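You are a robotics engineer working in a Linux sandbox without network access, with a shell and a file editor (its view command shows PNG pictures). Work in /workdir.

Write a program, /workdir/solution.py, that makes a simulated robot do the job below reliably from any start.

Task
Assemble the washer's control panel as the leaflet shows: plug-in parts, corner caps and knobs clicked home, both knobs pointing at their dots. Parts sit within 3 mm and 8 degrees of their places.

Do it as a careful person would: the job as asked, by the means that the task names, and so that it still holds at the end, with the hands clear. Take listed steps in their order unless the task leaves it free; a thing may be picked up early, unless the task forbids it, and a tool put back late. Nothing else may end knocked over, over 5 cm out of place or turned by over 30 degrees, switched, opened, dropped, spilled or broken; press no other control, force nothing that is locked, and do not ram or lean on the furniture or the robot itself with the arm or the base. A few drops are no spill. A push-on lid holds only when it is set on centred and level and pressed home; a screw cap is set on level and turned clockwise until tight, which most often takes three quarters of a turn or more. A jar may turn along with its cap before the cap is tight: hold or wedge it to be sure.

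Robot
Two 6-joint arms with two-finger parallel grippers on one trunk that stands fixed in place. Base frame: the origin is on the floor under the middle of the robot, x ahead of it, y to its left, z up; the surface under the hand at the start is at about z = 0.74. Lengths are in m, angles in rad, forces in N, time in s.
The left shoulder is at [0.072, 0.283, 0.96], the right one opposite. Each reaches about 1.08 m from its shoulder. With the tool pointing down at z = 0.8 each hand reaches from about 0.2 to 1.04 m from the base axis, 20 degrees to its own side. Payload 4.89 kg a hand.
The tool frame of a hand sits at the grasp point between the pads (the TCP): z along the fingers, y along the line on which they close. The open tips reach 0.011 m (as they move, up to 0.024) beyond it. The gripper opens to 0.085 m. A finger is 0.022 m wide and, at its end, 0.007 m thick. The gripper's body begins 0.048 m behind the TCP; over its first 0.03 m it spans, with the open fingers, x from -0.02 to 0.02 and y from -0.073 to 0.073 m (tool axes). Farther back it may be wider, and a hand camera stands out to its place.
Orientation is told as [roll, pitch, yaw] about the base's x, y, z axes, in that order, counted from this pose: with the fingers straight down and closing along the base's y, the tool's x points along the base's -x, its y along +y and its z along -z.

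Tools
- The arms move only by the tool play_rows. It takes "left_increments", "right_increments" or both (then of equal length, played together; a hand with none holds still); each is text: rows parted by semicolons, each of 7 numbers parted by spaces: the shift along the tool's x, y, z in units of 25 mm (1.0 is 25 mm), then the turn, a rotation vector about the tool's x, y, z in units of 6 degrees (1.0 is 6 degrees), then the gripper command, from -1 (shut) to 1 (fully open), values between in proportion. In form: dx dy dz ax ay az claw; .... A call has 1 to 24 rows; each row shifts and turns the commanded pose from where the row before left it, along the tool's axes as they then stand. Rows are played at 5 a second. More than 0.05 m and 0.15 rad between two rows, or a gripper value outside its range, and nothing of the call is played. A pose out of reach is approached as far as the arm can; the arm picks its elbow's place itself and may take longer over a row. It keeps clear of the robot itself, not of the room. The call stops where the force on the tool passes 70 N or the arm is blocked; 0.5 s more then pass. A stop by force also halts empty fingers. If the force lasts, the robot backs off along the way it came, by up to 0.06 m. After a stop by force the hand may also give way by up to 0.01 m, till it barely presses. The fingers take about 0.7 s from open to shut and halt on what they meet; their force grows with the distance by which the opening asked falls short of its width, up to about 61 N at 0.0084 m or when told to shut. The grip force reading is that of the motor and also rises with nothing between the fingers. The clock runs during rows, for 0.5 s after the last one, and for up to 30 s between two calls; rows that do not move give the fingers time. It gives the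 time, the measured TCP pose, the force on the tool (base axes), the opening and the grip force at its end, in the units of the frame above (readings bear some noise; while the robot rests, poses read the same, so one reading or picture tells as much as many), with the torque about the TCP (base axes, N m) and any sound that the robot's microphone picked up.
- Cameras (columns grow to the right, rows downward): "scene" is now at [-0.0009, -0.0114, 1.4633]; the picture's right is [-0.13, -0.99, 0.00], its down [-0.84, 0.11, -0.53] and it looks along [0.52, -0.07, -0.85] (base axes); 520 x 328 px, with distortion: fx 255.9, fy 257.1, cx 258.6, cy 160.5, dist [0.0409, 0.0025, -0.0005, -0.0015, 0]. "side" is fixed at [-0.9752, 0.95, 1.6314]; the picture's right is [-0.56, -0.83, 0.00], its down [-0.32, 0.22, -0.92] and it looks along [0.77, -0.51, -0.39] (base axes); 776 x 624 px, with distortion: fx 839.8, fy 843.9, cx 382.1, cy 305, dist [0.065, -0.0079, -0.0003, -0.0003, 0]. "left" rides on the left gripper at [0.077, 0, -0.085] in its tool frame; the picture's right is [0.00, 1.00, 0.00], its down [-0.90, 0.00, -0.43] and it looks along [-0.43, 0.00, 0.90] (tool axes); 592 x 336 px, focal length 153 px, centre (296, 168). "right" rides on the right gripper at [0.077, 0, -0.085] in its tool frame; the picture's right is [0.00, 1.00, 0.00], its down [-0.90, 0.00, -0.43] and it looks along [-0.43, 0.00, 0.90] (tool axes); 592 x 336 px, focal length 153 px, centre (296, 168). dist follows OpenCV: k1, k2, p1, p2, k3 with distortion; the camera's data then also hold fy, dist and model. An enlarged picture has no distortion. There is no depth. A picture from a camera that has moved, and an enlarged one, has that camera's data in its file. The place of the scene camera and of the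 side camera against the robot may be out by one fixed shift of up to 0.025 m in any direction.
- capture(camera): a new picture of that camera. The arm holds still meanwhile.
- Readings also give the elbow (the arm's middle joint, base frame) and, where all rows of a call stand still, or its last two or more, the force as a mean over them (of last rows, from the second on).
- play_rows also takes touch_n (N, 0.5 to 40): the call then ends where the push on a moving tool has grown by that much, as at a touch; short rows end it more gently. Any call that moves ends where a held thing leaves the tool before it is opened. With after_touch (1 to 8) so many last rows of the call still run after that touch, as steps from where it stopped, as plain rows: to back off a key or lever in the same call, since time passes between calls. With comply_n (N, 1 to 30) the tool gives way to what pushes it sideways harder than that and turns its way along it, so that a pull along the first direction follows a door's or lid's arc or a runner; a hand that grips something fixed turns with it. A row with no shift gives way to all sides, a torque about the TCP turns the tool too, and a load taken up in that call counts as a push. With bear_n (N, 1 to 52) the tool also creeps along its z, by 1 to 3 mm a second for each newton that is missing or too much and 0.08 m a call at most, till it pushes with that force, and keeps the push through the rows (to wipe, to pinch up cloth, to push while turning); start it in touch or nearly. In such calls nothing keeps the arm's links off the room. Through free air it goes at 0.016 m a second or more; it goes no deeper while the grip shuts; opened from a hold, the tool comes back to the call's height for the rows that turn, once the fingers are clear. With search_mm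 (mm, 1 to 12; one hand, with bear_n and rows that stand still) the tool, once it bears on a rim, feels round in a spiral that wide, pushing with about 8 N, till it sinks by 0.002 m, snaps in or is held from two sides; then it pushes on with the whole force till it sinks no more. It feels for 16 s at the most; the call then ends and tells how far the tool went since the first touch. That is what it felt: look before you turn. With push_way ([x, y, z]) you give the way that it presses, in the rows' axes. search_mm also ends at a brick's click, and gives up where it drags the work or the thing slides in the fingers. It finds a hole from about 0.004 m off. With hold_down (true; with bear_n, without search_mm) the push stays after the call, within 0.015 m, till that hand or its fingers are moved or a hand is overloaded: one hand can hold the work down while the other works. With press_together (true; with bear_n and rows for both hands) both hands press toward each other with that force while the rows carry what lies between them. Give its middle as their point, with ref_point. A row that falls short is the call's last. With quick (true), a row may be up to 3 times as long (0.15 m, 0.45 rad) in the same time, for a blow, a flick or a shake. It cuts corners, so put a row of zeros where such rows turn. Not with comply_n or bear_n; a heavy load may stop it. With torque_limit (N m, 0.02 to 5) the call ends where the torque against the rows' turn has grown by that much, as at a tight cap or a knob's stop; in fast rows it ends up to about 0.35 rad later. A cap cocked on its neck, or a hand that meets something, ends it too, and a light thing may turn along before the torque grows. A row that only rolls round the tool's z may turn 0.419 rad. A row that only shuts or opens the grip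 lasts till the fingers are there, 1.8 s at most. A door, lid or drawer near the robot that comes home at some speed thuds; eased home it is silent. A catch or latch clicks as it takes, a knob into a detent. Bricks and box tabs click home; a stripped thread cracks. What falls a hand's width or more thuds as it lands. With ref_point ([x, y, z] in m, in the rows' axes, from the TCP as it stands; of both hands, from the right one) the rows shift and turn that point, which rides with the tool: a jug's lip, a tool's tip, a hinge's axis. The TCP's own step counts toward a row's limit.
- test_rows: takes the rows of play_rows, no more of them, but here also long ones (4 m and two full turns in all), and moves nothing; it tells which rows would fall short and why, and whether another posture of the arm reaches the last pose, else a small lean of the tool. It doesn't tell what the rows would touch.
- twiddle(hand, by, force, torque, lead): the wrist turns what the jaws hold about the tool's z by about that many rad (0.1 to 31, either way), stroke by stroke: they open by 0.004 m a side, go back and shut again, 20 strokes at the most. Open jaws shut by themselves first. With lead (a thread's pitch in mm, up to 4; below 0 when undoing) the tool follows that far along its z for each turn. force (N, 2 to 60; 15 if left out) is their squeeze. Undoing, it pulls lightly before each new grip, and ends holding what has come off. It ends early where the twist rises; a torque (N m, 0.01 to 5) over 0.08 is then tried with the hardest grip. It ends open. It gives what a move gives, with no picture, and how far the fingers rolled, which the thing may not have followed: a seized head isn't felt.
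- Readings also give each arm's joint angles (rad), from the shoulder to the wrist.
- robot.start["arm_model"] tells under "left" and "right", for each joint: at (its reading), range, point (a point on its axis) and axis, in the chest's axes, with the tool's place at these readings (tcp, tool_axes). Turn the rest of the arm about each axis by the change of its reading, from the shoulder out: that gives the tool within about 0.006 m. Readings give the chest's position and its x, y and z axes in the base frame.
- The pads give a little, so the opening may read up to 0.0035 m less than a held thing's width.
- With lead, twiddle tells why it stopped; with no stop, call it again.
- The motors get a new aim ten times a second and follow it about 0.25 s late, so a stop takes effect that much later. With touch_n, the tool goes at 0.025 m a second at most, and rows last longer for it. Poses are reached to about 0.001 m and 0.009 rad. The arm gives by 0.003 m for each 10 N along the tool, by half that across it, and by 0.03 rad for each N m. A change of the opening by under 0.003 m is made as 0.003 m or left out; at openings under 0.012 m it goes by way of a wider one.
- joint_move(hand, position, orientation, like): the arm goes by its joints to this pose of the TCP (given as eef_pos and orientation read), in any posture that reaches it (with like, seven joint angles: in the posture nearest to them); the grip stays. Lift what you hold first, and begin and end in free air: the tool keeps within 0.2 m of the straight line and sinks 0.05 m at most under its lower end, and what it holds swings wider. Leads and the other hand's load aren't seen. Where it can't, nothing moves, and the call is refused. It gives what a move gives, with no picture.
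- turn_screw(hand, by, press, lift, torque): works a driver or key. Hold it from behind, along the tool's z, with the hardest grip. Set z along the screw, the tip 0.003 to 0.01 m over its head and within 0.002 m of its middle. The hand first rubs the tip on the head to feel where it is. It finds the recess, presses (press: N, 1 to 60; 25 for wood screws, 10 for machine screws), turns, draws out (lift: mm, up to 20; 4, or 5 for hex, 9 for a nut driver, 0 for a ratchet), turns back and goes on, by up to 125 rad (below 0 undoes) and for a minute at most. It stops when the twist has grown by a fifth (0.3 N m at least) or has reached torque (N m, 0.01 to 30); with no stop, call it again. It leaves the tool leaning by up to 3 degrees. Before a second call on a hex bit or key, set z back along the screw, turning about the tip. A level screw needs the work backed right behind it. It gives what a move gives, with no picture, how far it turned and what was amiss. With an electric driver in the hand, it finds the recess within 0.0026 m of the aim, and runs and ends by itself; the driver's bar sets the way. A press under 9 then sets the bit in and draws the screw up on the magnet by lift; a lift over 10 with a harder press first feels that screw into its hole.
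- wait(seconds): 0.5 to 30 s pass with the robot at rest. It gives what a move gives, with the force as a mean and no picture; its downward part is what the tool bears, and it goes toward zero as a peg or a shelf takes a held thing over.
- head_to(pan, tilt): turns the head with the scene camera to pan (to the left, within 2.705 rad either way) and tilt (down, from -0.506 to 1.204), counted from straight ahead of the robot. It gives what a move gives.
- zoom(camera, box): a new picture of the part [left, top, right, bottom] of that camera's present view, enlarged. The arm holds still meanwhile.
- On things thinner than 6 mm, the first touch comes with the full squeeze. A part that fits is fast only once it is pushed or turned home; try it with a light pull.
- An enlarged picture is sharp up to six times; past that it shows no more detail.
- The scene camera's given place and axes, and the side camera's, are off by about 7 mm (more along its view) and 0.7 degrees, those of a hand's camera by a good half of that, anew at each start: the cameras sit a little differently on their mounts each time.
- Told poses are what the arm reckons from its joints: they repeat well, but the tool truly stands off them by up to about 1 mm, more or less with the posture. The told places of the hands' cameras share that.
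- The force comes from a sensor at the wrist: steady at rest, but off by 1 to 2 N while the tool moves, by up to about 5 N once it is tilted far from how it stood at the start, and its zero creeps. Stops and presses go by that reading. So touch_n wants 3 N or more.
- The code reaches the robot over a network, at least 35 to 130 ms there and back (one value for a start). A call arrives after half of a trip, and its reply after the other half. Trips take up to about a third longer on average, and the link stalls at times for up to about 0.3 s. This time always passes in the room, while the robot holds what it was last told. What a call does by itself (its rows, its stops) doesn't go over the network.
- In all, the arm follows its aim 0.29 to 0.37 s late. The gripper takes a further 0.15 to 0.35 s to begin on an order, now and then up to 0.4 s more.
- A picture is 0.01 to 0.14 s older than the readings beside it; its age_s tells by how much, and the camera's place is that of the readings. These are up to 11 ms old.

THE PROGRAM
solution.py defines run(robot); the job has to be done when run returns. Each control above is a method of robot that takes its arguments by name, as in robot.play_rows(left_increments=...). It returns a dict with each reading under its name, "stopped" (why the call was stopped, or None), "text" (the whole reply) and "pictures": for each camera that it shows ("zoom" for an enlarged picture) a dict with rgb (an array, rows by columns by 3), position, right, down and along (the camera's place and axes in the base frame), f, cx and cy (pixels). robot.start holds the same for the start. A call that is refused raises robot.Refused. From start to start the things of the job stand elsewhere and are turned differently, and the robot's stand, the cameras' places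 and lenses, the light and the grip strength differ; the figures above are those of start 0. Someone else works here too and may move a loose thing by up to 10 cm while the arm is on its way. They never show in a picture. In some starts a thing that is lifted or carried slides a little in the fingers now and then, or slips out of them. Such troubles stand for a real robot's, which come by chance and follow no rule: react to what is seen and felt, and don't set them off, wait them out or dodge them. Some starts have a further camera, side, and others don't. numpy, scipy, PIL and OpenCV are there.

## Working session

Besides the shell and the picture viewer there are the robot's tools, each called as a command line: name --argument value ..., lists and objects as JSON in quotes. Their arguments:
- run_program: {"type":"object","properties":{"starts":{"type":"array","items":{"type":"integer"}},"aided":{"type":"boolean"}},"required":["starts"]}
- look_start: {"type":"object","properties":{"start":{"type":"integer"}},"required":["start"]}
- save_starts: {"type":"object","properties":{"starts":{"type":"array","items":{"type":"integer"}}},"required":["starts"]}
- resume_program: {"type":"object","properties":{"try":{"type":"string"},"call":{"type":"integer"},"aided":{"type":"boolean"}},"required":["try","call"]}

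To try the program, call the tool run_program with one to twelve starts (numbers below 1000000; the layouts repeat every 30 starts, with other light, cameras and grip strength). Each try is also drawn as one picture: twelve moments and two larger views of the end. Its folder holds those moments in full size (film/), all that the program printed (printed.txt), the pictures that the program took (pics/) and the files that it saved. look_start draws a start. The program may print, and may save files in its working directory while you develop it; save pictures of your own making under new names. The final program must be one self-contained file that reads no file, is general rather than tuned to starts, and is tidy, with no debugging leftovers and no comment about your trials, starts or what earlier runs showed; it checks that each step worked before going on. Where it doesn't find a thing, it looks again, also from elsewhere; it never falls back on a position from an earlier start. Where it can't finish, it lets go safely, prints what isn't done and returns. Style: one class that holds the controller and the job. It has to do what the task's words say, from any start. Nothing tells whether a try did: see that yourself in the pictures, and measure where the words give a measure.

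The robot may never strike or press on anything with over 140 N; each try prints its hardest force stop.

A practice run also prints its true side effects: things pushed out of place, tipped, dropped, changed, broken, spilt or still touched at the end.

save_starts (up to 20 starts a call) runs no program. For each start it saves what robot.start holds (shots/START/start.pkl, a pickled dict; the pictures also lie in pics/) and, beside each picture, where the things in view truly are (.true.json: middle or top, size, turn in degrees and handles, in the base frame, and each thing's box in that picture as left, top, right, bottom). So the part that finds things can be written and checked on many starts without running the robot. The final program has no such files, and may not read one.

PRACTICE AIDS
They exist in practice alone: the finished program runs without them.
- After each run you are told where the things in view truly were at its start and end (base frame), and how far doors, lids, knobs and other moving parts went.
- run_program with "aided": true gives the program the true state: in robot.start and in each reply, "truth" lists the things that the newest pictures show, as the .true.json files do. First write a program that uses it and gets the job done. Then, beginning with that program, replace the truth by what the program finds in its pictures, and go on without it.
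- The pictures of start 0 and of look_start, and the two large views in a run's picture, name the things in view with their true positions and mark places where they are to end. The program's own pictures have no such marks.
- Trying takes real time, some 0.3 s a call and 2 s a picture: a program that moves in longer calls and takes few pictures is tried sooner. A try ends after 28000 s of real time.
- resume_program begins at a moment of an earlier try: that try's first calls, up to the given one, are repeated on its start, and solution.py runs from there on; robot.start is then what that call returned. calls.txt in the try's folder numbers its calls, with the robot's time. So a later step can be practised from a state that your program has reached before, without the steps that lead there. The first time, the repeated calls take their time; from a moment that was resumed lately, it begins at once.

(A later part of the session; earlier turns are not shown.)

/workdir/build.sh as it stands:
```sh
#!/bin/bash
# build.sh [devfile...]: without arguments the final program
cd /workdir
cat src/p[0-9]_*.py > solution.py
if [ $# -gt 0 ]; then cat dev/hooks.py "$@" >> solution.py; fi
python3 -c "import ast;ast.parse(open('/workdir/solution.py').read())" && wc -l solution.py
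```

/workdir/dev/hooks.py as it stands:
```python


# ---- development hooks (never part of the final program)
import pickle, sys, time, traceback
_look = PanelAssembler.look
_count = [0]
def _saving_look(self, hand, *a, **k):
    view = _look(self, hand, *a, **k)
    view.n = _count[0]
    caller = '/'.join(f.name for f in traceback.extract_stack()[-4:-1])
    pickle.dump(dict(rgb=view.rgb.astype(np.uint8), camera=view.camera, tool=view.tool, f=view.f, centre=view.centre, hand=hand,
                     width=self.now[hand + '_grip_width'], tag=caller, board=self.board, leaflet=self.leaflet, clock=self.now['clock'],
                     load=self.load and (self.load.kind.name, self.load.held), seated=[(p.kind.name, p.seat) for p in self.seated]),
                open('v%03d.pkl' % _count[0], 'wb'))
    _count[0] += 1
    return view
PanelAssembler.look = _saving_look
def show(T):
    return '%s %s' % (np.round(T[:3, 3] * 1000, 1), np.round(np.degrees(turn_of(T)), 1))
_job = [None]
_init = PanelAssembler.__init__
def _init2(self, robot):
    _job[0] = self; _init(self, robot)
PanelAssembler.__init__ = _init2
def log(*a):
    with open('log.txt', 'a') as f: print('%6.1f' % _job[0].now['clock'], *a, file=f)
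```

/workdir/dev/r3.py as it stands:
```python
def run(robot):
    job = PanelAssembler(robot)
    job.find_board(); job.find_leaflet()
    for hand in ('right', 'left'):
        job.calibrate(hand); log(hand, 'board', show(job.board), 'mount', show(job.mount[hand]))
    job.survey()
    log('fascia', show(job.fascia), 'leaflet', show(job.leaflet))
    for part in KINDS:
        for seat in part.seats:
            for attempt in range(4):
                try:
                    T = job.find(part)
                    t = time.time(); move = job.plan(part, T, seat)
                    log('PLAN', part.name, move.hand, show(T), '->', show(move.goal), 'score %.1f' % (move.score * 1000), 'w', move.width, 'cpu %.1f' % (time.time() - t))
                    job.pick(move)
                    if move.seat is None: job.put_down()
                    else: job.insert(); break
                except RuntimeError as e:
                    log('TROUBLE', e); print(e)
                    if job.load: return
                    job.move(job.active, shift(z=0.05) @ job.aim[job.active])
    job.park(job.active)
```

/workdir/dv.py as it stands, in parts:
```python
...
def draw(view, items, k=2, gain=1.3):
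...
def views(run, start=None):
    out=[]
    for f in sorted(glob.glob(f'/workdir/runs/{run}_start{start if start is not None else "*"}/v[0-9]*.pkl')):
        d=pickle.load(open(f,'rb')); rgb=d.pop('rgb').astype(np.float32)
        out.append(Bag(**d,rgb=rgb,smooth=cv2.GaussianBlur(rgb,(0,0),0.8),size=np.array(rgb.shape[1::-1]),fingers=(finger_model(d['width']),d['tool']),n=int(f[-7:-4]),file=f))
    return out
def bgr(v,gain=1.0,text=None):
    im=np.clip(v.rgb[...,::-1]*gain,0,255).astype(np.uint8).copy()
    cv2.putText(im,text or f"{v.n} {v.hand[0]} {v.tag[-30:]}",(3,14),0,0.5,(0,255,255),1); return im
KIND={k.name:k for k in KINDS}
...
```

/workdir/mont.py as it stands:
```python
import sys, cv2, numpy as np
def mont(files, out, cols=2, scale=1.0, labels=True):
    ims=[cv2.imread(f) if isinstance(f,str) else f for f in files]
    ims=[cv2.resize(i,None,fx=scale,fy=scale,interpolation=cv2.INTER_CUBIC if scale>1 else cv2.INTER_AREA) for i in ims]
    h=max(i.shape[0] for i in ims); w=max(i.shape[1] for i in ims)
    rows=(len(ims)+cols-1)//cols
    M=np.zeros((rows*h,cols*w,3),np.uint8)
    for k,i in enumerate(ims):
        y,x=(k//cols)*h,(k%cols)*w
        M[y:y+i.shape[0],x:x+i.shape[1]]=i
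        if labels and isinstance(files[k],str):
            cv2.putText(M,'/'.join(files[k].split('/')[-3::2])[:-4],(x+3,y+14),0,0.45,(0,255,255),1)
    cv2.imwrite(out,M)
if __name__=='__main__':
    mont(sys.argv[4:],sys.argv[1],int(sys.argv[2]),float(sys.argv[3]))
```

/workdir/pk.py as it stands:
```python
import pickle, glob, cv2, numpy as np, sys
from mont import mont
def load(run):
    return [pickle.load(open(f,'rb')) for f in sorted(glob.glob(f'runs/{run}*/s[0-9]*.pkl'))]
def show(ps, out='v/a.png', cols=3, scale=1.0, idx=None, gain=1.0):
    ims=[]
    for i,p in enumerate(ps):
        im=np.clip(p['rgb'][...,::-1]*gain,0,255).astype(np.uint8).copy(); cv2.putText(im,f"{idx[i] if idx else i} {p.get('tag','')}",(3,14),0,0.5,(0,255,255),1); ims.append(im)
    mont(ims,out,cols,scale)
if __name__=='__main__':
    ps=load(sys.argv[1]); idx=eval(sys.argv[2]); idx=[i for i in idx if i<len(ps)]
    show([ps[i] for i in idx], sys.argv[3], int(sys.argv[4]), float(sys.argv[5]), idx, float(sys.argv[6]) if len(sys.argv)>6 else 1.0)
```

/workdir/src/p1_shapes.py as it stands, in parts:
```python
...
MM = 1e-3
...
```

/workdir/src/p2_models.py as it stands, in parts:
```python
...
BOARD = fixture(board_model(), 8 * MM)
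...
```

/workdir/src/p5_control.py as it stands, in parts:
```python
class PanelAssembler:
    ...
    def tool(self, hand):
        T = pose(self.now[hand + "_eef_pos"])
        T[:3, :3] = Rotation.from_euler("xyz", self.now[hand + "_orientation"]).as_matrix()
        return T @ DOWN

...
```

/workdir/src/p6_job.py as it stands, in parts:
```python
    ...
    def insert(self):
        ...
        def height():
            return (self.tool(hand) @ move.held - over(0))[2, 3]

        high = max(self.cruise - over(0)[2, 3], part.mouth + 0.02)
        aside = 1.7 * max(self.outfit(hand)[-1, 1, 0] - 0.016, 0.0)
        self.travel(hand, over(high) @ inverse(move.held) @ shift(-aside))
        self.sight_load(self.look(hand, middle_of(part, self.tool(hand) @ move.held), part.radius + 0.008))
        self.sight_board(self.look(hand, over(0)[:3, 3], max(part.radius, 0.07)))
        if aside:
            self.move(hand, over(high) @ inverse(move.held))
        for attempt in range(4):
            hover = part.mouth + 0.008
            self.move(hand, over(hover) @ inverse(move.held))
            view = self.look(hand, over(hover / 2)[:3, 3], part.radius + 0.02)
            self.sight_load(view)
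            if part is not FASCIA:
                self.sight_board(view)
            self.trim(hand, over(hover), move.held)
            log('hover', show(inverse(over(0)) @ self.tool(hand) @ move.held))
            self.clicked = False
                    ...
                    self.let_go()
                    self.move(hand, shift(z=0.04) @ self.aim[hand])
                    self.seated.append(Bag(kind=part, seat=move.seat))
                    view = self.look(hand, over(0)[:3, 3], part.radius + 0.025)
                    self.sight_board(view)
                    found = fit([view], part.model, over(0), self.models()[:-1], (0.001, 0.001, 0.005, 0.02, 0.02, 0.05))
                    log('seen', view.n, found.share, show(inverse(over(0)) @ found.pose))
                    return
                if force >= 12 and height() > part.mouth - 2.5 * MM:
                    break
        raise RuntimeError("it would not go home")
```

```bash
cd /workdir && cat runs/011_start0/log.txt | tail -40; ls runs/011_start0; tail -20 runs/011_start0/calls.txt | cut -c1-250; cat runs/009_start*/log.txt 2>/dev/null | tail -60
```

```text
  25.3 right board [503.1 -44.2 740. ] [ -0.   -0.  -90.3] mount [-1.5 -1.2 -0.2] [-0.6  0.  -0.5]
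  59.4 left board [502.3 -43.9 740. ] [ -0.   -0.  -90.6] mount [-2.2 -0.9  7.1] [ 0.3  0.  -0.1]
 100.9 fascia [342.5 -43.8 740. ] [ -0.  -0. -94.] leaflet [ 707.7 -105.9  740. ] [  0.    0.  -88.5]
 106.5 examine yellow relay 19 [(0.89, [0.4, 0.9, 0.0]), (0.65, [-0.4, -0.9, 0.0]), (0.53, [0.4, 0.9, 0.0]), (0.53, [-0.4, -0.9, 0.0])]
 111.9   mark 20 0.98 0.268
 111.9 PLAN yellow relay left [288.8 186.1 748.5] [ 21.6 115.7 115.7] -> [292.8 196.4 740. ] [ -0.    0.  128.8] score 14.3 w 0.02 cpu 0.1
 119.5 pick 21 0.59 183 [0.3 0.  0.3] [0.  0.2 0. ]
 124.7 gripped 0.02 60.3 [-0.6, 1.3, 2.5]
 131.2     ~ None stopped in row 6 (left hand): TOUCH
 131.2 put True [ 0.2 -0.5  1.6] [-0.  -0.2  0.2] 0.02 [-1.0, 0.6, 0.3]
 136.4 examine yellow relay 23 [(0.99, [0.0, 0.0, 1.0]), (0.62, [0.6, -0.8, 0.0]), (0.52, [-0.6, 0.8, 0.0]), (0.52, [0.8, 0.6, 0.0])]
 136.4   mark 23 0.99 0.284
 136.4 PLAN yellow relay left [291.8 197.8 740. ] [  0.    0.  129.3] -> [497.6  78.1 752.3] [  0.    0.  179.4] score 10.0 w 0.017 cpu 0.1
 140.6 pick 24 0.9 250 [ 0.1 -0.   0. ] [ 0.   0.  -0.1]
 146.8 gripped 0.0168 61.2 [0.4, 0.1, 0.5]
 149.7 load 25 0.87 245 [-0.8  0.  -0. ] [-0.  -0.3  0.5] free z 0.84 0.1
 149.7 board 26 0.79 1369 [0.3 0.6 0. ] [ 0.  0. -0.]
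 151.1 load 27 0.9 200 [0. 0. 0.] [ 0.1  0.1 -0.2] free z 0.89 0.2
 151.1 board 27 0.65 591 [-0.3  0.4  0. ] [0. 0. 0.]
 152.3 hover [ 0.4 -0.2 14.2] [-0.4  0.1  0.3]
 153.8     ~ None stopped in row 5 (left hand): TOUCH
 153.8   push 4 [0.  0.  6.8] [-0.4  0.1  0.3] [0.5, -0.3, -0.9] 0.0168
 155.3     ~ None stopped in row 5 (left hand): TOUCH
 155.3   push 12 [0.2 0.  6. ] [-0.4  0.1  0.3] [-0.6, 0.0, 0.3] 0.0168
 156.4 load 28 0.69 222 [0.5 0.2 0. ] [ 0.5 -1.1 -0.4] free z 0.69 1.3
 156.4 board 28 0.12 573 [-0.  -2.1  0. ] [ 0.   0.  -1.1]
 156.4 TROUBLE the board is no longer where it was
calls.txt
film
film.png
log.txt
pics
printed.txt
solution.py
v000.pkl
v001.pkl
v002.pkl
v003.pkl
v004.pkl
v005.pkl
v006.pkl
v007.pkl
v008.pkl
v009.pkl
v010.pkl
v011.pkl
v012.pkl
v013.pkl
v014.pkl
v015.pkl
v016.pkl
v017.pkl
v018.pkl
v019.pkl
v020.pkl
v021.pkl
v022.pkl
v023.pkl
v024.pkl
v025.pkl
v026.pkl
v027.pkl
v028.pkl
63 133.7 s play_rows
64 136.4 s play_rows
65 136.4 s zoom
66 136.5 s zoom
67 140.6 s play_rows
68 140.6 s zoom
69 141.7 s play_rows
70 142.7 s play_rows
71 145.2 s play_rows
72 146.8 s play_rows
73 149.7 s play_rows
74 149.7 s zoom
75 149.8 s zoom
76 151.1 s play_rows
77 151.1 s zoom
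78 152.3 s play_rows
79 153.8 s play_rows
80 155.3 s play_rows
81 156.4 s play_rows
82 156.4 s zoom
 151.3 lowered True [-0.9 -0.9  8.4] [-0.3  0.1 -0.2] F [-0.3, 0.5, 0.4] w 0.0168 {'stopped': "stopped in row 5 (left hand): the force on the tool changed by as much as was asked; the commanded pose now lies on the row's line, as far along as the tool got", 'stopped in row 5 (left hand)': "the force on the tool changed by as much as was asked; the commanded pose now lies on the row's line, as far along as the tool got", "left joints allow a turn about the tool's z of": [3.316, -2.618]}
 152.7 bear 8 [-1.  -0.9  8.4] [-0.4  0.1 -0.2] F [-2.1, 1.5, 8.8] w 0.0168 {'stopped': None, 'left_mean force': [-1.43, 1.13, 7.61], "left joints allow a turn about the tool's z of": [3.316, -2.618]}
 154.2 bear 16 [-1.  -0.8  8.4] [-0.5  0.1 -0.2] F [-2.6, 1.7, 15.4] w 0.0168 {'stopped': None, 'left_mean force': [-2.96, 1.82, 14.63], "left joints allow a turn about the tool's z of": [3.316, -2.618]}
 155.6 bear 30 [-1.2 -0.6  8.2] [-0.3  0.3  0. ] F [-6.6, 0.8, 28.3] w 0.0168 {'stopped': None, 'left_mean force': [-6.26, 2.29, 27.03], "left joints allow a turn about the tool's z of": [3.316, -2.618]}
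 157.1 bear 45 [-1.2 -0.4  7.5] [-0.6  0.5 -0. ] F [-11.7, 3.2, 46.0] w 0.0172 {'stopped': None, 'left_mean force': [-10.45, 2.05, 41.83], "left joints allow a turn about the tool's z of": [3.316, -2.618]}
 157.1 clock: 157.1
left_eef_pos: [0.4983, 0.0779, 0.7926]
left_orientation: [0.018, -0.01, -0.011]
left_contact_force: [-11.7, 3.2, 46.0]
left_mean force: [-10.45, 2.05, 41.83]
left_torque: [0.32, 0.15, 0.07]
left_grip_width: 0.0172
left_grasp_force: 60.5
left_joint angles: [0.428, 0.473, 0.0, 1.986, 2.461, 1.59, 0.417]
left_elbow: [0.233, 0.3331, 1.338]
right_eef_pos: [0.3999, -0.504, 1.0694]
right_orientation: [0.002, 0.0, -0.63]
right_contact_force: [0.3, 0.3, -0.5]
right_mean force: [0.06, 0.34, -0.23]
right_torque: [-0.04, 0.04, 0.0]
right_grip_width: 0.0852
right_grasp_force: 0.1
right_joint angles: [-0.635, -0.4, 0.0, 2.073, 1.674, 1.569, -0.003]
right_elbow: [-0.0691, -0.316, 1.3511]
left joints allow a turn about the tool's z of: [3.316, -2.618]
chest position: [-0.0009, -0.0002, 0.9602]
chest axes: [[1.0, 0.0, 0.001], [0.0, 1.0, 0.0001], [-0.001, -0.0001, 1.0]]
head pan, tilt: [-0.134, 1.018]
 157.1 load 28 0.7 327 [-0.3 -0.5 -0.2] [-1.2  0.8  0.6]
 159.4 open [-1.4 -0.4  7.6] [-0.6  0.4 -0. ] F [0.1, 0.4, 0.3] w 0.0237 {'stopped': None, 'left_mean force': [-0.24, 0.37, 0.27], "left joints allow a turn about the tool's z of": [3.316, -2.618]}
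 161.5 seen 29 0.13338907 [-0.4  1.  -2.2] [ 2.6 -1.8 16.4]
 163.2 examine orange relay 31 [(0.92, [-0.7, -0.7, 0.0]), (0.75, [0.7, 0.7, 0.0]), (0.59, [-0.7, -0.7, 0.0]), (0.55, [0.7, -0.7, 0.0]), (0.47, [0.7, 0.7, 0.0]), (0.41, [0.7, -0.7, 0.0]), (0.38, [0.0, 0.0, -1.0]), (0.31, [0.0, 0.0, 1.0]), (0.3, [-0.7, 0.7, 0.0]), (0.28, [0.0, -0.0, -1.0]), (0.25, [0.0, 0.0, 1.0])]
 166.9   mark 32 1.0 0.472
 166.9 plan orange relay left [476.8 153.2 749.3] [ 84.3 -37.3 -37.3] -> [536.  137.7 748.5] [  39.7 -102.6 -102.6] score 14.4 w 0.02 cpu 0.9
 169.4 pick 33 1.0 226 [ 0.3 -0.1 -0.3] [ 0. -0. -0.]
 174.8 gripped 0.02 61.2 [-0.4, 0.4, 0.6]
 180.8 put True [0.3 0.4 0.5] [-0.3  0.2  0.1] 0.02 [0.1, 0.5, 0.5]
 185.7 examine orange relay 35 [(0.82, [-0.7, 0.7, 0.0]), (0.74, [0.7, -0.7, 0.0]), (0.55, [0.7, 0.7, 0.0]), (0.47, [-0.7, 0.7, 0.0]), (0.44, [0.0, -0.0, -1.0]), (0.44, [0.7, -0.7, 0.0]), (0.42, [0.7, 0.7, 0.0]), (0.33, [0.0, 0.0, -1.0]), (0.31, [0.0, 0.0, 1.0]), (0.3, [-0.7, -0.7, 0.0]), (0.27, [0.0, 0.0, 1.0]), (0.26, [-0.8, -0.6, 0.0])]
 189.5   mark 36 0.99 0.408
 189.5 plan orange relay left [534.5 139.3 749.4] [  40.  -102.4 -102.4] -> [447.1 207.4 740. ] [ 0.   0.  12.7] score 13.5 w 0.02 cpu 0.1
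 191.9 pick 37 1.0 283 [ 0.2 -0.8  0.1] [0.  0.1 0. ]
 197.1 gripped 0.02 60.3 [-1.6, 0.7, 0.7]
 205.9 put True [-0.1 -0.9  2.6] [ 0.1  0.2 -0.3] 0.02 [-1.3, 1.4, 2.8]
 212.9 examine orange relay 39 [(1.0, [0.0, 0.0, 1.0]), (0.71, [0.0, -0.0, -1.0]), (0.6, [1.0, 0.2, 0.0]), (0.6, [-1.0, -0.2, 0.0]), (0.57, [-0.2, 1.0, 0.0]), (0.4, [1.0, 0.2, 0.0]), (0.36, [0.2, -1.0, 0.0]), (0.35, [0.0, 0.0, 1.0]), (0.33, [-0.2, 1.0, 0.0]), (0.29, [0.0, 0.0, -1.0]), (0.29, [-1.0, -0.2, 0.0])]
 212.9   mark 39 1.0 0.415
 212.9 plan orange relay left [445.7 208.5 741.2] [ 0.   0.  12.7] -> [ 526.7 -106.2  751.8] [  0.1  -0.  -90.5] score 7.9 w 0.017 cpu 0.1
 216.0 pick 40 1.0 255 [-0.5  0.1 -0.3] [ 0.   0.  -0.1]
 221.2 gripped 0.0168 61.0 [0.2, 0.6, -0.1]
 225.7 board 41 0.68 1395 [ 0. -1.  0.] [ 0.1 -0.  -0.1]
 225.7 load 42 0.8 274 [-0.6  0.1 -0.1] [-0.1  0.1 -0.5]
 227.1 hover [-0.3  0.6 15.7] [ 0. -0.  0.] F [0.2, 0.4, 0.5] w 0.0168 {'stopped': None, "left joints allow a turn about the tool's z of": [2.094, -3.84]}
 227.1 load 43 0.8 269 [ 0.1 -0.1 -0.2] [-0.3 -0.  -0.1]
 228.6 lowered True [0.3 0.6 6.7] [0.  0.1 0. ] F [0.3, 0.2, -1.0] w 0.0168 {'stopped': "stopped in row 5 (left hand): the force on the tool changed by as much as was asked; the commanded pose now lies on the row's line, as far along as the tool got", 'stopped in row 5 (left hand)': "the force on the tool changed by as much as was asked; the commanded pose now lies on the row's line, as far along as the tool got", "left joints allow a turn about the tool's z of": [2.094, -3.84]}
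 230.0 bear 8 [0.3 0.6 6.4] [0.  0.1 0. ] F [-1.8, 2.2, 6.9] w 0.0168 {'stopped': None, 'left_mean force': [-1.9, 2.37, 7.19], "left joints allow a turn about the tool's z of": [2.094, -3.84]}
 231.5 bear 16 [0.4 0.5 5.6] [0.  0.1 0. ] F [-4.1, 4.3, 16.9] w 0.0168 {'stopped': None, 'left_mean force': [-3.57, 3.87, 14.09], "left joints allow a turn about the tool's z of": [2.094, -3.84]}
 232.9 bear 30 [0.4 0.8 1.3] [ 0.1 -0.   0. ] F [-6.2, 6.2, 24.6] w 0.0168 {'stopped': None, 'heard': 'snap', 'left_mean force': [-6.01, 6.14, 23.89], "left joints allow a turn about the tool's z of": [2.094, -3.84]}
 234.3 bear 45 [0.4 0.8 1.2] [0.1 0.1 0. ] F [-10.7, 10.7, 45.0] w 0.0168 {'stopped': None, 'left_mean force': [-9.86, 9.82, 40.89], "left joints allow a turn about the tool's z of": [2.094, -3.84]}
 234.3 load 44 0.78 200 [-1.   0.1  1.5] [ 0.4 -1.8  0. ]
 236.7 open [0.4 0.9 1.3] [0.  0.1 0. ] F [-0.2, 0.5, 0.5] w 0.0237 {'stopped': None, 'left_mean force': [-0.33, 0.54, 0.33], "left joints allow a turn about the tool's z of": [2.094, -3.84]}
 237.8 TROUBLE the left arm did not get there (it fell short)
```

```bash
cd /workdir && cat > /tmp/a.py <<'E'
exec(open('/workdir/dv.py').read())
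V=views('011',0)
print(len(V))
ims=[]
for v in V[-4:]:
    items=[(BOARD.model,v.board,[(KIND[v.load[0]].model,v.tool@v.load[1])] if v.load else [])]
    if v.load: items.append((KIND[v.load[0]].model,v.tool@v.load[1],[(BOARD.model,v.board)]))
    ims.append(draw(v,items,k=1))
    print(v.n,v.tag,v.rgb.shape)
mont(ims,'/workdir/v/a.png',2,1.0)
E
python3 /tmp/a.py
```

```text
29
25 <module>/run/insert (336, 592, 3)
26 <module>/run/insert (336, 592, 3)
27 <module>/run/insert (336, 592, 3)
28 <module>/run/insert (336, 592, 3)
```

View /workdir/v/a.png

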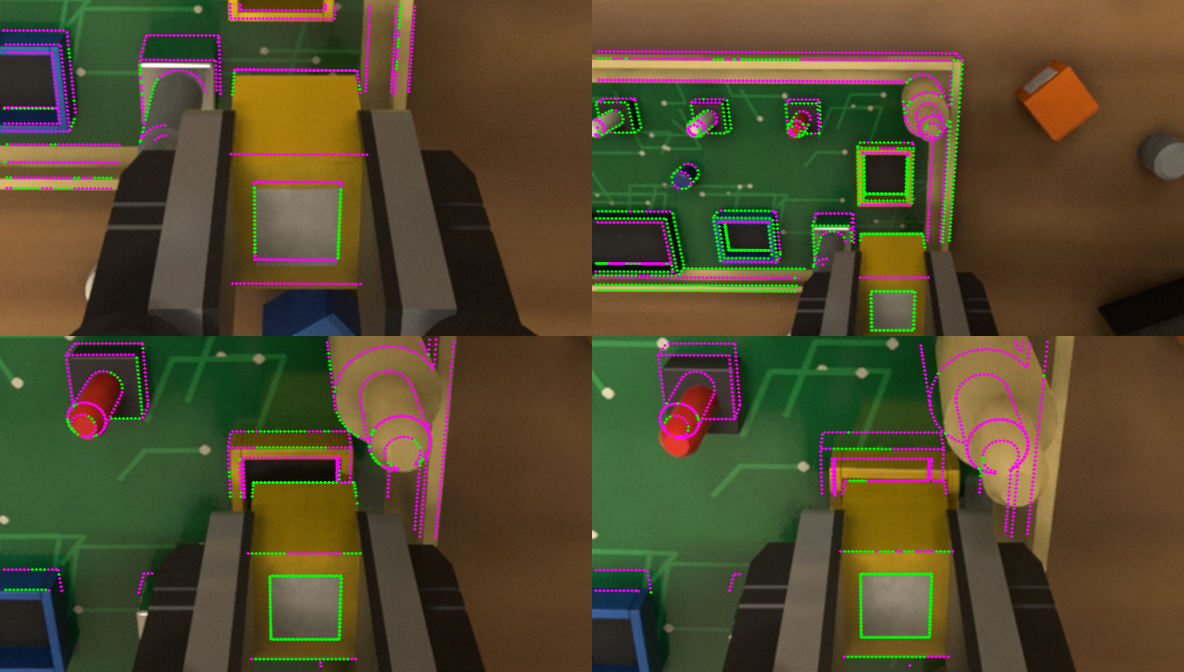

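```bash
cd /workdir && python3 - <<'E'
import re
s=open('src/p6_job.py').read()
s=s.replace("""                if force >= 12 and height() > part.mouth - 2.5 * MM:
                    break
""","")
s=s.replace("for attempt in range(4):\n            hover","for attempt in range(2):\n            hover")
open('src/p6_job.py','w').write(s)
E
./build.sh dev/r3.py
```

```text
1190 solution.py
```

run_program --starts '[0,11]'

```text
start 0: the program ran to its end; ended at 202 s after 103 calls; force stops 0; side effects: cp relay1 is still touched; picture: runs/012_start0/film.png
truly, at the start (base frame, m): control board middle [0.504, -0.045, 0.768], turned -91.0 degrees; power button middle [0.594, -0.268, 0.756], turned -103.0 degrees; programme button middle [0.602, 0.034, 0.756], turned -78.0 degrees; programme button middle [0.578, -0.373, 0.756], turned -45.0 degrees; programme button middle [0.62, -0.2, 0.756], turned -17.0 degrees; programme button middle [0.527, -0.422, 0.756], turned 124.0 degrees; start button middle [0.427, -0.331, 0.756], turned -76.0 degrees; panel fascia middle [0.341, -0.045, 0.75], turned -95.0 degrees; motor relay middle [0.61, 0.086, 0.748], turned 37.0 degrees; pump relay middle [0.471, 0.145, 0.748], turned -48.0 degrees; valve relay middle [0.294, 0.195, 0.748], turned -111.0 degrees; fuse carrier middle [0.582, 0.283, 0.745], turned -140.0 degrees; display module middle [0.582, 0.216, 0.752], turned 115.0 degrees; round buzzer middle [0.673, 0.228, 0.749], turned -39.0 degrees; corner cap middle [0.651, 0.023, 0.748], turned 37.0 degrees; corner cap middle [0.495, 0.195, 0.748], turned 87.0 degrees
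truly, at the end (base frame, m): control board middle [0.504, -0.045, 0.768], turned -91.0 degrees; power button middle [0.594, -0.268, 0.756], turned -103.0 degrees; programme button middle [0.602, 0.034, 0.756], turned -78.0 degrees; programme button middle [0.578, -0.373, 0.756], turned -45.0 degrees; programme button middle [0.62, -0.2, 0.756], turned -17.0 degrees; programme button middle [0.527, -0.422, 0.756], turned 124.0 degrees; start button middle [0.427, -0.331, 0.756], turned -76.0 degrees; panel fascia middle [0.341, -0.045, 0.75], turned -95.0 degrees; motor relay middle [0.61, 0.086, 0.748], turned 37.0 degrees; pump relay middle [0.398, 0.148, 0.837], turned 109.0 degrees; valve relay middle [0.339, 0.258, 0.751], turned -147.0 degrees; fuse carrier middle [0.582, 0.283, 0.745], turned -140.0 degrees; display module middle [0.582, 0.216, 0.752], turned 115.0 degrees; round buzzer middle [0.673, 0.228, 0.749], turned -39.0 degrees; corner cap middle [0.651, 0.023, 0.748], turned 37.0 degrees; corner cap middle [0.495, 0.195, 0.748], turned 87.0 degrees
it is no longer where it was
the right arm did not get there (it fell short)

start 11: the program ran to its end; ended at 323 s after 182 calls; force stops 0; side effects: cp buzzer is still touched; picture: runs/012_start11/film.png
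truly, at the start (base frame, m): control board middle [0.67, -0.1, 0.768], turned -90.0 degrees; power button middle [0.79, -0.149, 0.756], turned -24.0 degrees; programme button middle [0.625, -0.421, 0.756], turned -168.0 degrees; programme button middle [0.681, -0.293, 0.756], turned -4.0 degrees; programme button middle [0.721, -0.399, 0.756], turned 109.0 degrees; programme button middle [0.735, -0.45, 0.756], turned -53.0 degrees; start button middle [0.581, -0.36, 0.756], turned 153.0 degrees; panel fascia middle [0.505, -0.076, 0.75], turned -97.0 degrees; motor relay middle [0.718, 0.208, 0.748], turned -39.0 degrees; pump relay middle [0.786, 0.236, 0.748], turned 114.0 degrees; valve relay middle [0.574, 0.324, 0.748], turned 30.0 degrees; fuse carrier middle [0.669, 0.291, 0.745], turned -74.0 degrees; display module middle [0.653, 0.372, 0.752], turned -55.0 degrees; corner cap middle [0.724, 0.121, 0.748], turned -75.0 degrees; corner cap middle [0.631, 0.118, 0.748], turned 117.0 degrees; corner cap middle [0.442, 0.135, 0.748], turned 160.0 degrees
truly, at the end (base frame, m): control board middle [0.67, -0.098, 0.768], turned -90.0 degrees; power button middle [0.79, -0.149, 0.756], turned -24.0 degrees; programme button middle [0.625, -0.421, 0.756], turned -168.0 degrees; programme button middle [0.681, -0.293, 0.756], turned -4.0 degrees; programme button middle [0.721, -0.399, 0.756], turned 109.0 degrees; programme button middle [0.735, -0.45, 0.756], turned -53.0 degrees; start button middle [0.581, -0.36, 0.756], turned 153.0 degrees; panel fascia middle [0.505, -0.076, 0.75], turned -97.0 degrees; motor relay middle [0.694, -0.036, 0.764], turned -90.0 degrees; pump relay middle [0.694, -0.16, 0.763], turned -91.0 degrees; valve relay middle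 [0.664, 0.024, 0.763], turned 90.0 degrees; fuse carrier middle [0.669, 0.291, 0.745], turned -74.0 degrees; display module middle [0.653, 0.372, 0.752], turned -55.0 degrees; round buzzer middle [0.663, -0.218, 0.767], turned 148.0 degrees; corner cap middle [0.631, 0.118, 0.748], turned 117.0 degrees; corner cap middle [0.442, 0.135, 0.748], turned 160.0 degrees
it would not go home
```

```bash
cd /workdir && cut -c1-220 runs/012_start0/log.txt; echo; cut -c1-220 runs/012_start11/log.txt | grep -v examine
```

```text
  25.2 right board [503.1 -44.2 740. ] [ -0.   -0.  -90.5] mount [-1.6 -0.7 -0.1] [-0.5  0.  -0.3]
  59.4 left board [502.3 -44.  740. ] [ -0.   -0.  -90.7] mount [-2.1 -1.3  7.1] [ 0.2 -0.  -0.1]
 101.6 fascia [341.6 -43.4 740. ] [ -0.   -0.  -94.2] leaflet [ 707.9 -105.9  740. ] [  0.    0.  -88.5]
 107.2 examine yellow relay 19 [(0.94, [0.4, 0.9, 0.0]), (0.73, [-0.4, -0.9, 0.0]), (0.59, [0.9, -0.3, 0.0]), (0.56, [-0.4, -0.9, 0.0])]
 112.6   mark 20 0.99 0.251
 112.6 PLAN yellow relay left [288.6 186.2 748.5] [ 21.6 115.7 115.7] -> [292.6 196.5 740. ] [ -0.    0.  128.9] score 14.3 w 0.02 cpu 0.1
 120.1 pick 21 0.61 182 [ 0.2  0.  -0. ] [-0. -0. -0.]
 127.4 gripped 0.02 60.1 [-1.0, 1.0, 2.9]
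 133.8     ~ None stopped in row 6 (left hand): TOUCH
 133.8 put True [-0.5 -1.7  1.2] [0.1 0.2 0.1] 0.02 [-1.0, 0.1, -0.1]
 138.9 examine yellow relay 23 [(0.99, [0.0, 0.0, 1.0]), (0.64, [0.6, -0.8, 0.0]), (0.5, [0.0, -0.0, -1.0]), (0.5, [-0.6, 0.8, 0.0])]
 138.9   mark 23 0.99 0.285
 138.9 PLAN yellow relay left [292.9 198.3 740. ] [  0.    0.  128.8] -> [497.9  78.1 752.3] [  0.    0.  179.3] score 10.0 w 0.017 cpu 0.1
 143.1 pick 24 0.0 253 [-0. -0.  0.] [0. 0. 0.]
 143.1 TROUBLE it is no longer where it was
 147.0 examine yellow relay 26 [(0.96, [-0.7, -0.7, 0.0]), (0.75, [0.7, 0.7, 0.0]), (0.57, [-0.7, -0.7, 0.0]), (0.54, [0.7, -0.7, 0.0])]
 150.9   mark 27 0.97 0.452
 150.9 PLAN yellow relay left [477.5 153.6 748.5] [ 84.2 -37.4 -37.4] -> [499.8 142.8 748.5] [ 59.9 -82.3 -82.3] score 14.2 w 0.022 cpu 1.1
 156.7 pick 28 0.99 144 [-0.2  0.  -0. ] [0.  0.1 0. ]
 162.9 gripped 0.022 60.4 [0.0, 0.9, 0.8]
 168.1     ~ None stopped in row 6 (left hand): TOUCH
 168.1 put True [-0.3  0.   0.2] [ 0.1  0.2 -0.2] 0.022 [0.2, 0.1, 0.8]
 174.7 examine yellow relay 30 [(0.87, [-1.0, 0.3, 0.0]), (0.73, [1.0, -0.3, 0.0]), (0.58, [-1.0, 0.3, 0.0]), (0.57, [-0.3, -1.0, 0.0])]
 178.0   mark 31 0.95 0.429
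 178.0 PLAN yellow relay right [497.7 142.6 748.5] [ 59.9 -82.2 -82.2] -> [367.2 145.9 740. ] [-0.   0.  72.1] score 11.5 w 0.02 cpu 0.2
 191.4 pick 32 0.98 167 [ 0.2  0.  -0.7] [0.  0.2 0. ]
 196.7 gripped 0.02 60.9 [-2.5, -2.0, -0.6]
 202.4 TROUBLE the right arm did not get there (it fell short)

  32.5 right board [ 670.4 -100.   740. ] [ -0.   -0.  -90.3] mount [ 2.7 -3.   3. ] [-0.3 -0.2  0.4]
  68.8 left board [669.5 -98.7 740. ] [ -0.   -0.  -90.2] mount [3.  1.9 0.3] [-0.1 -0.7  0.5]
  97.8 fascia [503.3 -78.3 740. ] [ -0.   -0.  -97.6] leaflet [ 861.6 -148.9  740. ] [  0.    0.  -79.7]
 107.6   mark 20 0.98 0.374
 107.6 PLAN yellow relay left [583.9 330.3 748.5] [ 80.7 -47.2 -47.2] -> [574.3 324.9 740. ] [-0.   0.  29.4] score 10.0 w 0.02 cpu 0.1
 110.1 pick 21 1.0 277 [-0.4  0.   0.5] [-0.  -0.3 -0. ]
 115.9 gripped 0.0201 50.7 [1.2, -0.2, 0.4]
 123.6     ~ None stopped in row 6 (left hand): TOUCH
 123.6 put True [ 0.4 -0.2 -0.6] [-0.2 -0.2 -0.1] 0.0201 [-1.3, 0.9, 0.8]
 131.2   mark 23 0.96 0.304
 131.2 PLAN yellow relay left [575.3 325.1 740. ] [ 0.  0. 29.] -> [664.1  23.3 752.3] [ 0.   0.  -0.2] score 10.1 w 0.017 cpu 0.0
 134.9 pick 24 0.89 243 [0.3 0.3 0. ] [ 0.   0.  -0.1]
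 140.5 gripped 0.0168 51.0 [0.6, -0.4, 0.3]
 143.7 load 25 0.6 267 [-0.9  0.1  0. ] [0.1 1.  0. ] free z 0.70 1.7
 143.7 board 26 0.82 1370 [ 0.4 -0.1  0. ] [0. 0. 0.]
 145.4 load 27 0.56 229 [-0.  -0.1 -0. ] [-0.2  0.1  0. ] free z 0.77 1.9
 145.4 board 27 0.64 608 [-0.4 -0.   0. ] [ 0.  0. -0.]
 145.4 hover [-0.2  0.1 14.6] [-0.2  0.3 -0.1]
 147.3     ~ None stopped in row 6 (left hand): TOUCH
 147.3   push 4 [-0.2 -0.6  5.7] [-0.3  0.3 -0.1] [0.5, -0.4, 0.1] 0.0168
 149.0     ~ None stopped in row 6 (left hand): TOUCH
 149.0   push 12 [ 0.  -0.4  5. ] [-0.2  0.3 -0.1] [0.5, -0.1, -0.1] 0.0168
 151.1     ~ None stopped in row 8 (left hand): TOUCH
 151.1   push 22 [-0.1 -0.6  4.4] [-0.2  0.3 -0.1] [-0.3, 0.1, 1.5] 0.0168
 154.2     ~ snap stopped in row 12 (left hand): the force on the tool changed by as much as was asked; the commanded pose now l
 154.2   push 32 [ 0.  -0.5 -0.5] [-0.2  0.3 -0.1] [0.5, -0.1, 2.5] 0.0168
 156.9 board 28 0.66 785 [-0.4  0.2  0. ] [ 0.   0.  -0.2]
 156.9 seen 28 0.9381365 [ 0.1 -0.2  0.7] [-0.6 -1.6 -0.1]
 166.6   mark 31 0.82 0.378
 166.6 PLAN orange relay left [775.4 232.8 748.5] [56.1 86.7 86.7] -> [785.5 237.3 740. ] [  0.    0.  -35.9] score 13.9 w 0.02 cpu 0.0
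 169.1 pick 32 0.82 273 [-0.1  0.   0.9] [-0.  -0.1 -0. ]
 174.7 gripped 0.0201 50.6 [-0.7, 0.1, -0.3]
 184.8     ~ None stopped in row 6 (left hand): TOUCH
 184.8 put True [ 0.1 -0.2  0.8] [-0.1 -0.  -0.1] 0.0201 [-1.8, 0.7, 1.0]
 191.1   mark 34 0.99 0.427
 191.1 PLAN orange relay left [785.  237.2 740. ] [  0.    0.  143.7] -> [ 693.2 -160.5  752.3] [ 0.   0.  89.6] score 9.7 w 0.017 cpu 0.0
 194.9 pick 35 0.92 243 [-0.1 -0.   0. ] [0.  0.  0.1]
 200.4 gripped 0.0172 50.3 [0.5, 0.1, 0.2]
 204.0 load 36 0.54 280 [ 0.  -0.2 -0. ] [-0.1 -1.3 -0.1] free z 0.71 1.6
 204.0 board 37 0.67 1409 [-0.2  0.6  0. ] [0.  0.  0.1]
 205.7 load 38 0.65 240 [-0.2  0.1  0. ] [0.1 0.6 0. ] free z 0.79 1.1
 205.7 board 38 0.7 574 [0.2 0.1 0. ] [0.  0.  0.1]
 208.2 hover [ 0.4  0.4 14. ] [-0.  -0.4 -0.2]
 209.9     ~ None stopped in row 6 (left hand): TOUCH
 209.9   push 4 [0.7 0.6 5.1] [-0.  -0.4 -0.2] [0.9, -0.1, -1.1] 0.0168
 211.8     ~ None stopped in row 6 (left hand): TOUCH
 211.8   push 12 [0.6 0.5 4.6] [-0.  -0.4 -0.2] [0.5, 0.4, 0.3] 0.0168
 214.1     ~ None stopped in row 9 (left hand): TOUCH
 214.1   push 22 [0.4 0.4 2.4] [-0.  -0.4 -0.2] [0.3, 0.0, 0.5] 0.0168
 217.2     ~ snap stopped in row 13 (left hand): the force on the tool changed by as much as was asked; the commanded pose now l
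 217.2   push 32 [ 0.6  0.6 -0.5] [ 0.  -0.6 -0.2] [0.6, 0.2, 2.6] 0.0168
 220.0 board 39 0.72 984 [-1.7 -0.2  0. ] [0.  0.  0.1]
 220.0 seen 39 0.9515603 [-0.2 -0.2  0.3] [-0.   1.3 -0.6]
 228.2   mark 42 0.99 0.441
 228.2 PLAN blue relay left [724.9 218.5 748.5] [ 86.1 -31.  -31. ] -> [717.9 210.1 740. ] [  0.    0.  -39.6] score 14.4 w 0.02 cpu 0.0
 230.8 pick 43 1.0 278 [-0.5  0.   1.2] [ 0.  -0.2 -0. ]
 236.4 gripped 0.0201 50.6 [1.9, 0.0, 0.5]
 243.3     ~ None stopped in row 6 (left hand): TOUCH
 243.3 put True [-0.1  0.1 -0.4] [-0.   0.2 -0.1] 0.0201 [-1.6, 0.7, 0.8]
 249.4   mark 45 0.98 0.443
 249.4 PLAN blue relay left [717.5 210.2 740. ] [  0.    0.  139.7] -> [694.3 -34.7 752.3] [ 0.   0.  89.8] score 9.8 w 0.017 cpu 0.1
 253.7 pick 46 0.95 242 [-0.2 -0.1  0. ] [0.  0.  0.1]
 259.3 gripped 0.0168 50.9 [0.4, 0.2, 0.3]
 262.3 load 47 0.59 264 [-0.1 -0.1 -0. ] [ 0.2 -1.  -0.1] free z 0.78 1.2
 262.3 board 48 0.75 862 [ 0.2 -0.6  0. ] [ 0.   0.  -0.1]
 264.0 load 49 0.64 223 [-0.1  0.   0. ] [ 0.1  0.5 -0.1] free z 0.82 1.2
 264.0 board 49 0.54 488 [-0.  0.  0.] [ 0.  0. -0.]
 266.5 hover [ 0.2  0.6 14.2] [ 0.1 -0.2  0.2]
 268.2     ~ None stopped in row 5 (left hand): TOUCH
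 268.2   push 4 [-0.4  0.6  6.1] [ 0.1 -0.1  0.2] [1.0, 0.0, -0.5] 0.0168
 270.0     ~ None stopped in row 6 (left hand): TOUCH
 270.0   push 12 [-0.3  0.5  5.2] [ 0.1 -0.1  0.2] [0.6, 0.1, -0.1] 0.0168
 272.2     ~ None stopped in row 8 (left hand): TOUCH
 272.2   push 22 [-0.3  0.5  4.7] [ 0.1 -0.1  0.2] [0.4, 0.0, 0.9] 0.0168
 275.0     ~ snap stopped in row 11 (left hand): the force on the tool changed by as much as was asked; the commanded pose now l
 275.0   push 32 [-0.3  0.8  0.5] [ 0.2 -0.2  0.2] [1.7, -0.4, -2.0] 0.0168
 278.7 board 50 0.63 744 [-0.5 -0.2  0. ] [0.  0.  0.2]
 278.7 seen 50 0.96296275 [-0.1 -0.2  1.2] [-0.1  1.6  0.2]
 282.7   mark 52 0.65 0.511
 282.7 PLAN buzzer left [793.8   6.3 740. ] [0. 0. 0.] -> [ 663.3 -218.3  752.3] [ 0.   0.  29.9] score 9.0 w 0.018000000000000002 cpu 0.7
 286.5 pick 53 0.76 215 [ 0.2 -0.   0. ] [0. 0. 0.]
 292.2 gripped 0.0175 50.9 [0.5, 0.3, 0.4]
 295.0 load 54 0.61 210 [ 0.5 -0.2  0. ] [-0.2  0.3  0. ] free z 0.68 -1.3
 295.0 board 55 0.76 1390 [-0.3  1.1  0. ] [0. 0. 0.]
 296.7 load 56 0.51 195 [ 0.2 -0.3  0. ] [-0.8 -0.6 -0. ] free z 0.54 -0.5
 296.7 board 56 0.71 808 [-0.1 -0.2  0. ] [ 0.   0.  -0.1]
 298.1 hover [ 0.1  0.6 14.1] [-0.2  0.1  0. ]
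 299.8     ~ None stopped in row 5 (left hand): TOUCH
 299.8   push 4 [0.  0.7 5.6] [-0.2  0.1  0. ] [0.5, 0.5, 1.1] 0.0175
 301.4     ~ None stopped in row 5 (left hand): TOUCH
 301.4   push 12 [0.  0.7 5.6] [-0.2  0.1  0. ] [0.5, 0.6, 1.6] 0.0175
 303.6     ~ None stopped in row 8 (left hand): TOUCH
 303.6   push 22 [-0.   0.7  5.5] [-0.  -0.1  0.1] [0.9, 0.4, 1.1] 0.0175
 306.5     ~ None stopped in row 11 (left hand): the force on the tool changed by as much as was asked; the commanded pose now l
 306.5   push 32 [-0.3 -0.2  4.2] [-0.  -0.1  0.1] [1.1, 0.2, 1.0] 0.0182
 308.8     ~ None stopped in row 8 (left hand): TOUCH
 308.8   push 40 [ 0.5 -0.6  3.8] [-0.1 -0.3  0.1] [2.4, -1.1, 2.6] 0.0185
 310.0 load 57 0.51 198 [-1.   0.7  0. ] [6.2 5.6 0.1] free z 0.52 -0.5
 310.0 board 57 0.7 788 [-0.3  0.2  0. ] [0. 0. 0.]
 312.5 hover [-0.1  0.2 14.5] [-0.2 -0.1  0.3]
 314.4     ~ None stopped in row 6 (left hand): TOUCH
 314.4   push 4 [-0.   0.4  4.4] [-0.2 -0.   0.3] [0.5, 0.2, 1.3] 0.0185
 316.2     ~ None stopped in row 6 (left hand): TOUCH
 316.2   push 12 [-0.   0.3  4.4] [-0.2 -0.1  0.2] [0.3, 0.2, 1.6] 0.0185
 318.4     ~ None stopped in row 8 (left hand): TOUCH
 318.4   push 22 [-0.   0.3  4.4] [-0.2 -0.1  0.2] [0.9, 0.2, 1.4] 0.0185
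 321.2     ~ None stopped in row 11 (left hand): the force on the tool changed by as much as was asked; the commanded pose now l
 321.2   push 32 [-0.   0.3  4.4] [-0.2 -0.1  0.2] [0.4, 0.9, 3.6] 0.0182
 323.4     ~ None stopped in row 8 (left hand): TOUCH
 323.4   push 40 [ 0.1 -0.4  3.9] [-0.2 -0.3  0.3] [1.2, 0.3, 3.4] 0.0185
 323.4 TROUBLE it would not go home
```

View /workdir/runs/012_start0/film.png

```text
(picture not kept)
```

```bash
cd /workdir && cat > /tmp/a.py <<'E'
exec(open('/workdir/dv.py').read())
V=views('012',11)
print(len(V))
ims=[]
for v in V[52:58]:
    items=[(BOARD.model,v.board,[(KIND[v.load[0]].model,v.tool@v.load[1])] if v.load else [])]
    if v.load: items.append((KIND[v.load[0]].model,v.tool@v.load[1],[(BOARD.model,v.board)]))
    ims.append(bgr(v,1.8))
    print(v.n,v.tag,v.rgb.shape)
mont(ims,'/workdir/v/a.png',2,1.3)
E
python3 /tmp/a.py
```

```text
58
52 run/find/examine (336, 592, 3)
53 <module>/run/pick (336, 592, 3)
54 <module>/run/insert (336, 592, 3)
55 <module>/run/insert (336, 592, 3)
56 <module>/run/insert (336, 592, 3)
57 <module>/run/insert (336, 592, 3)
```

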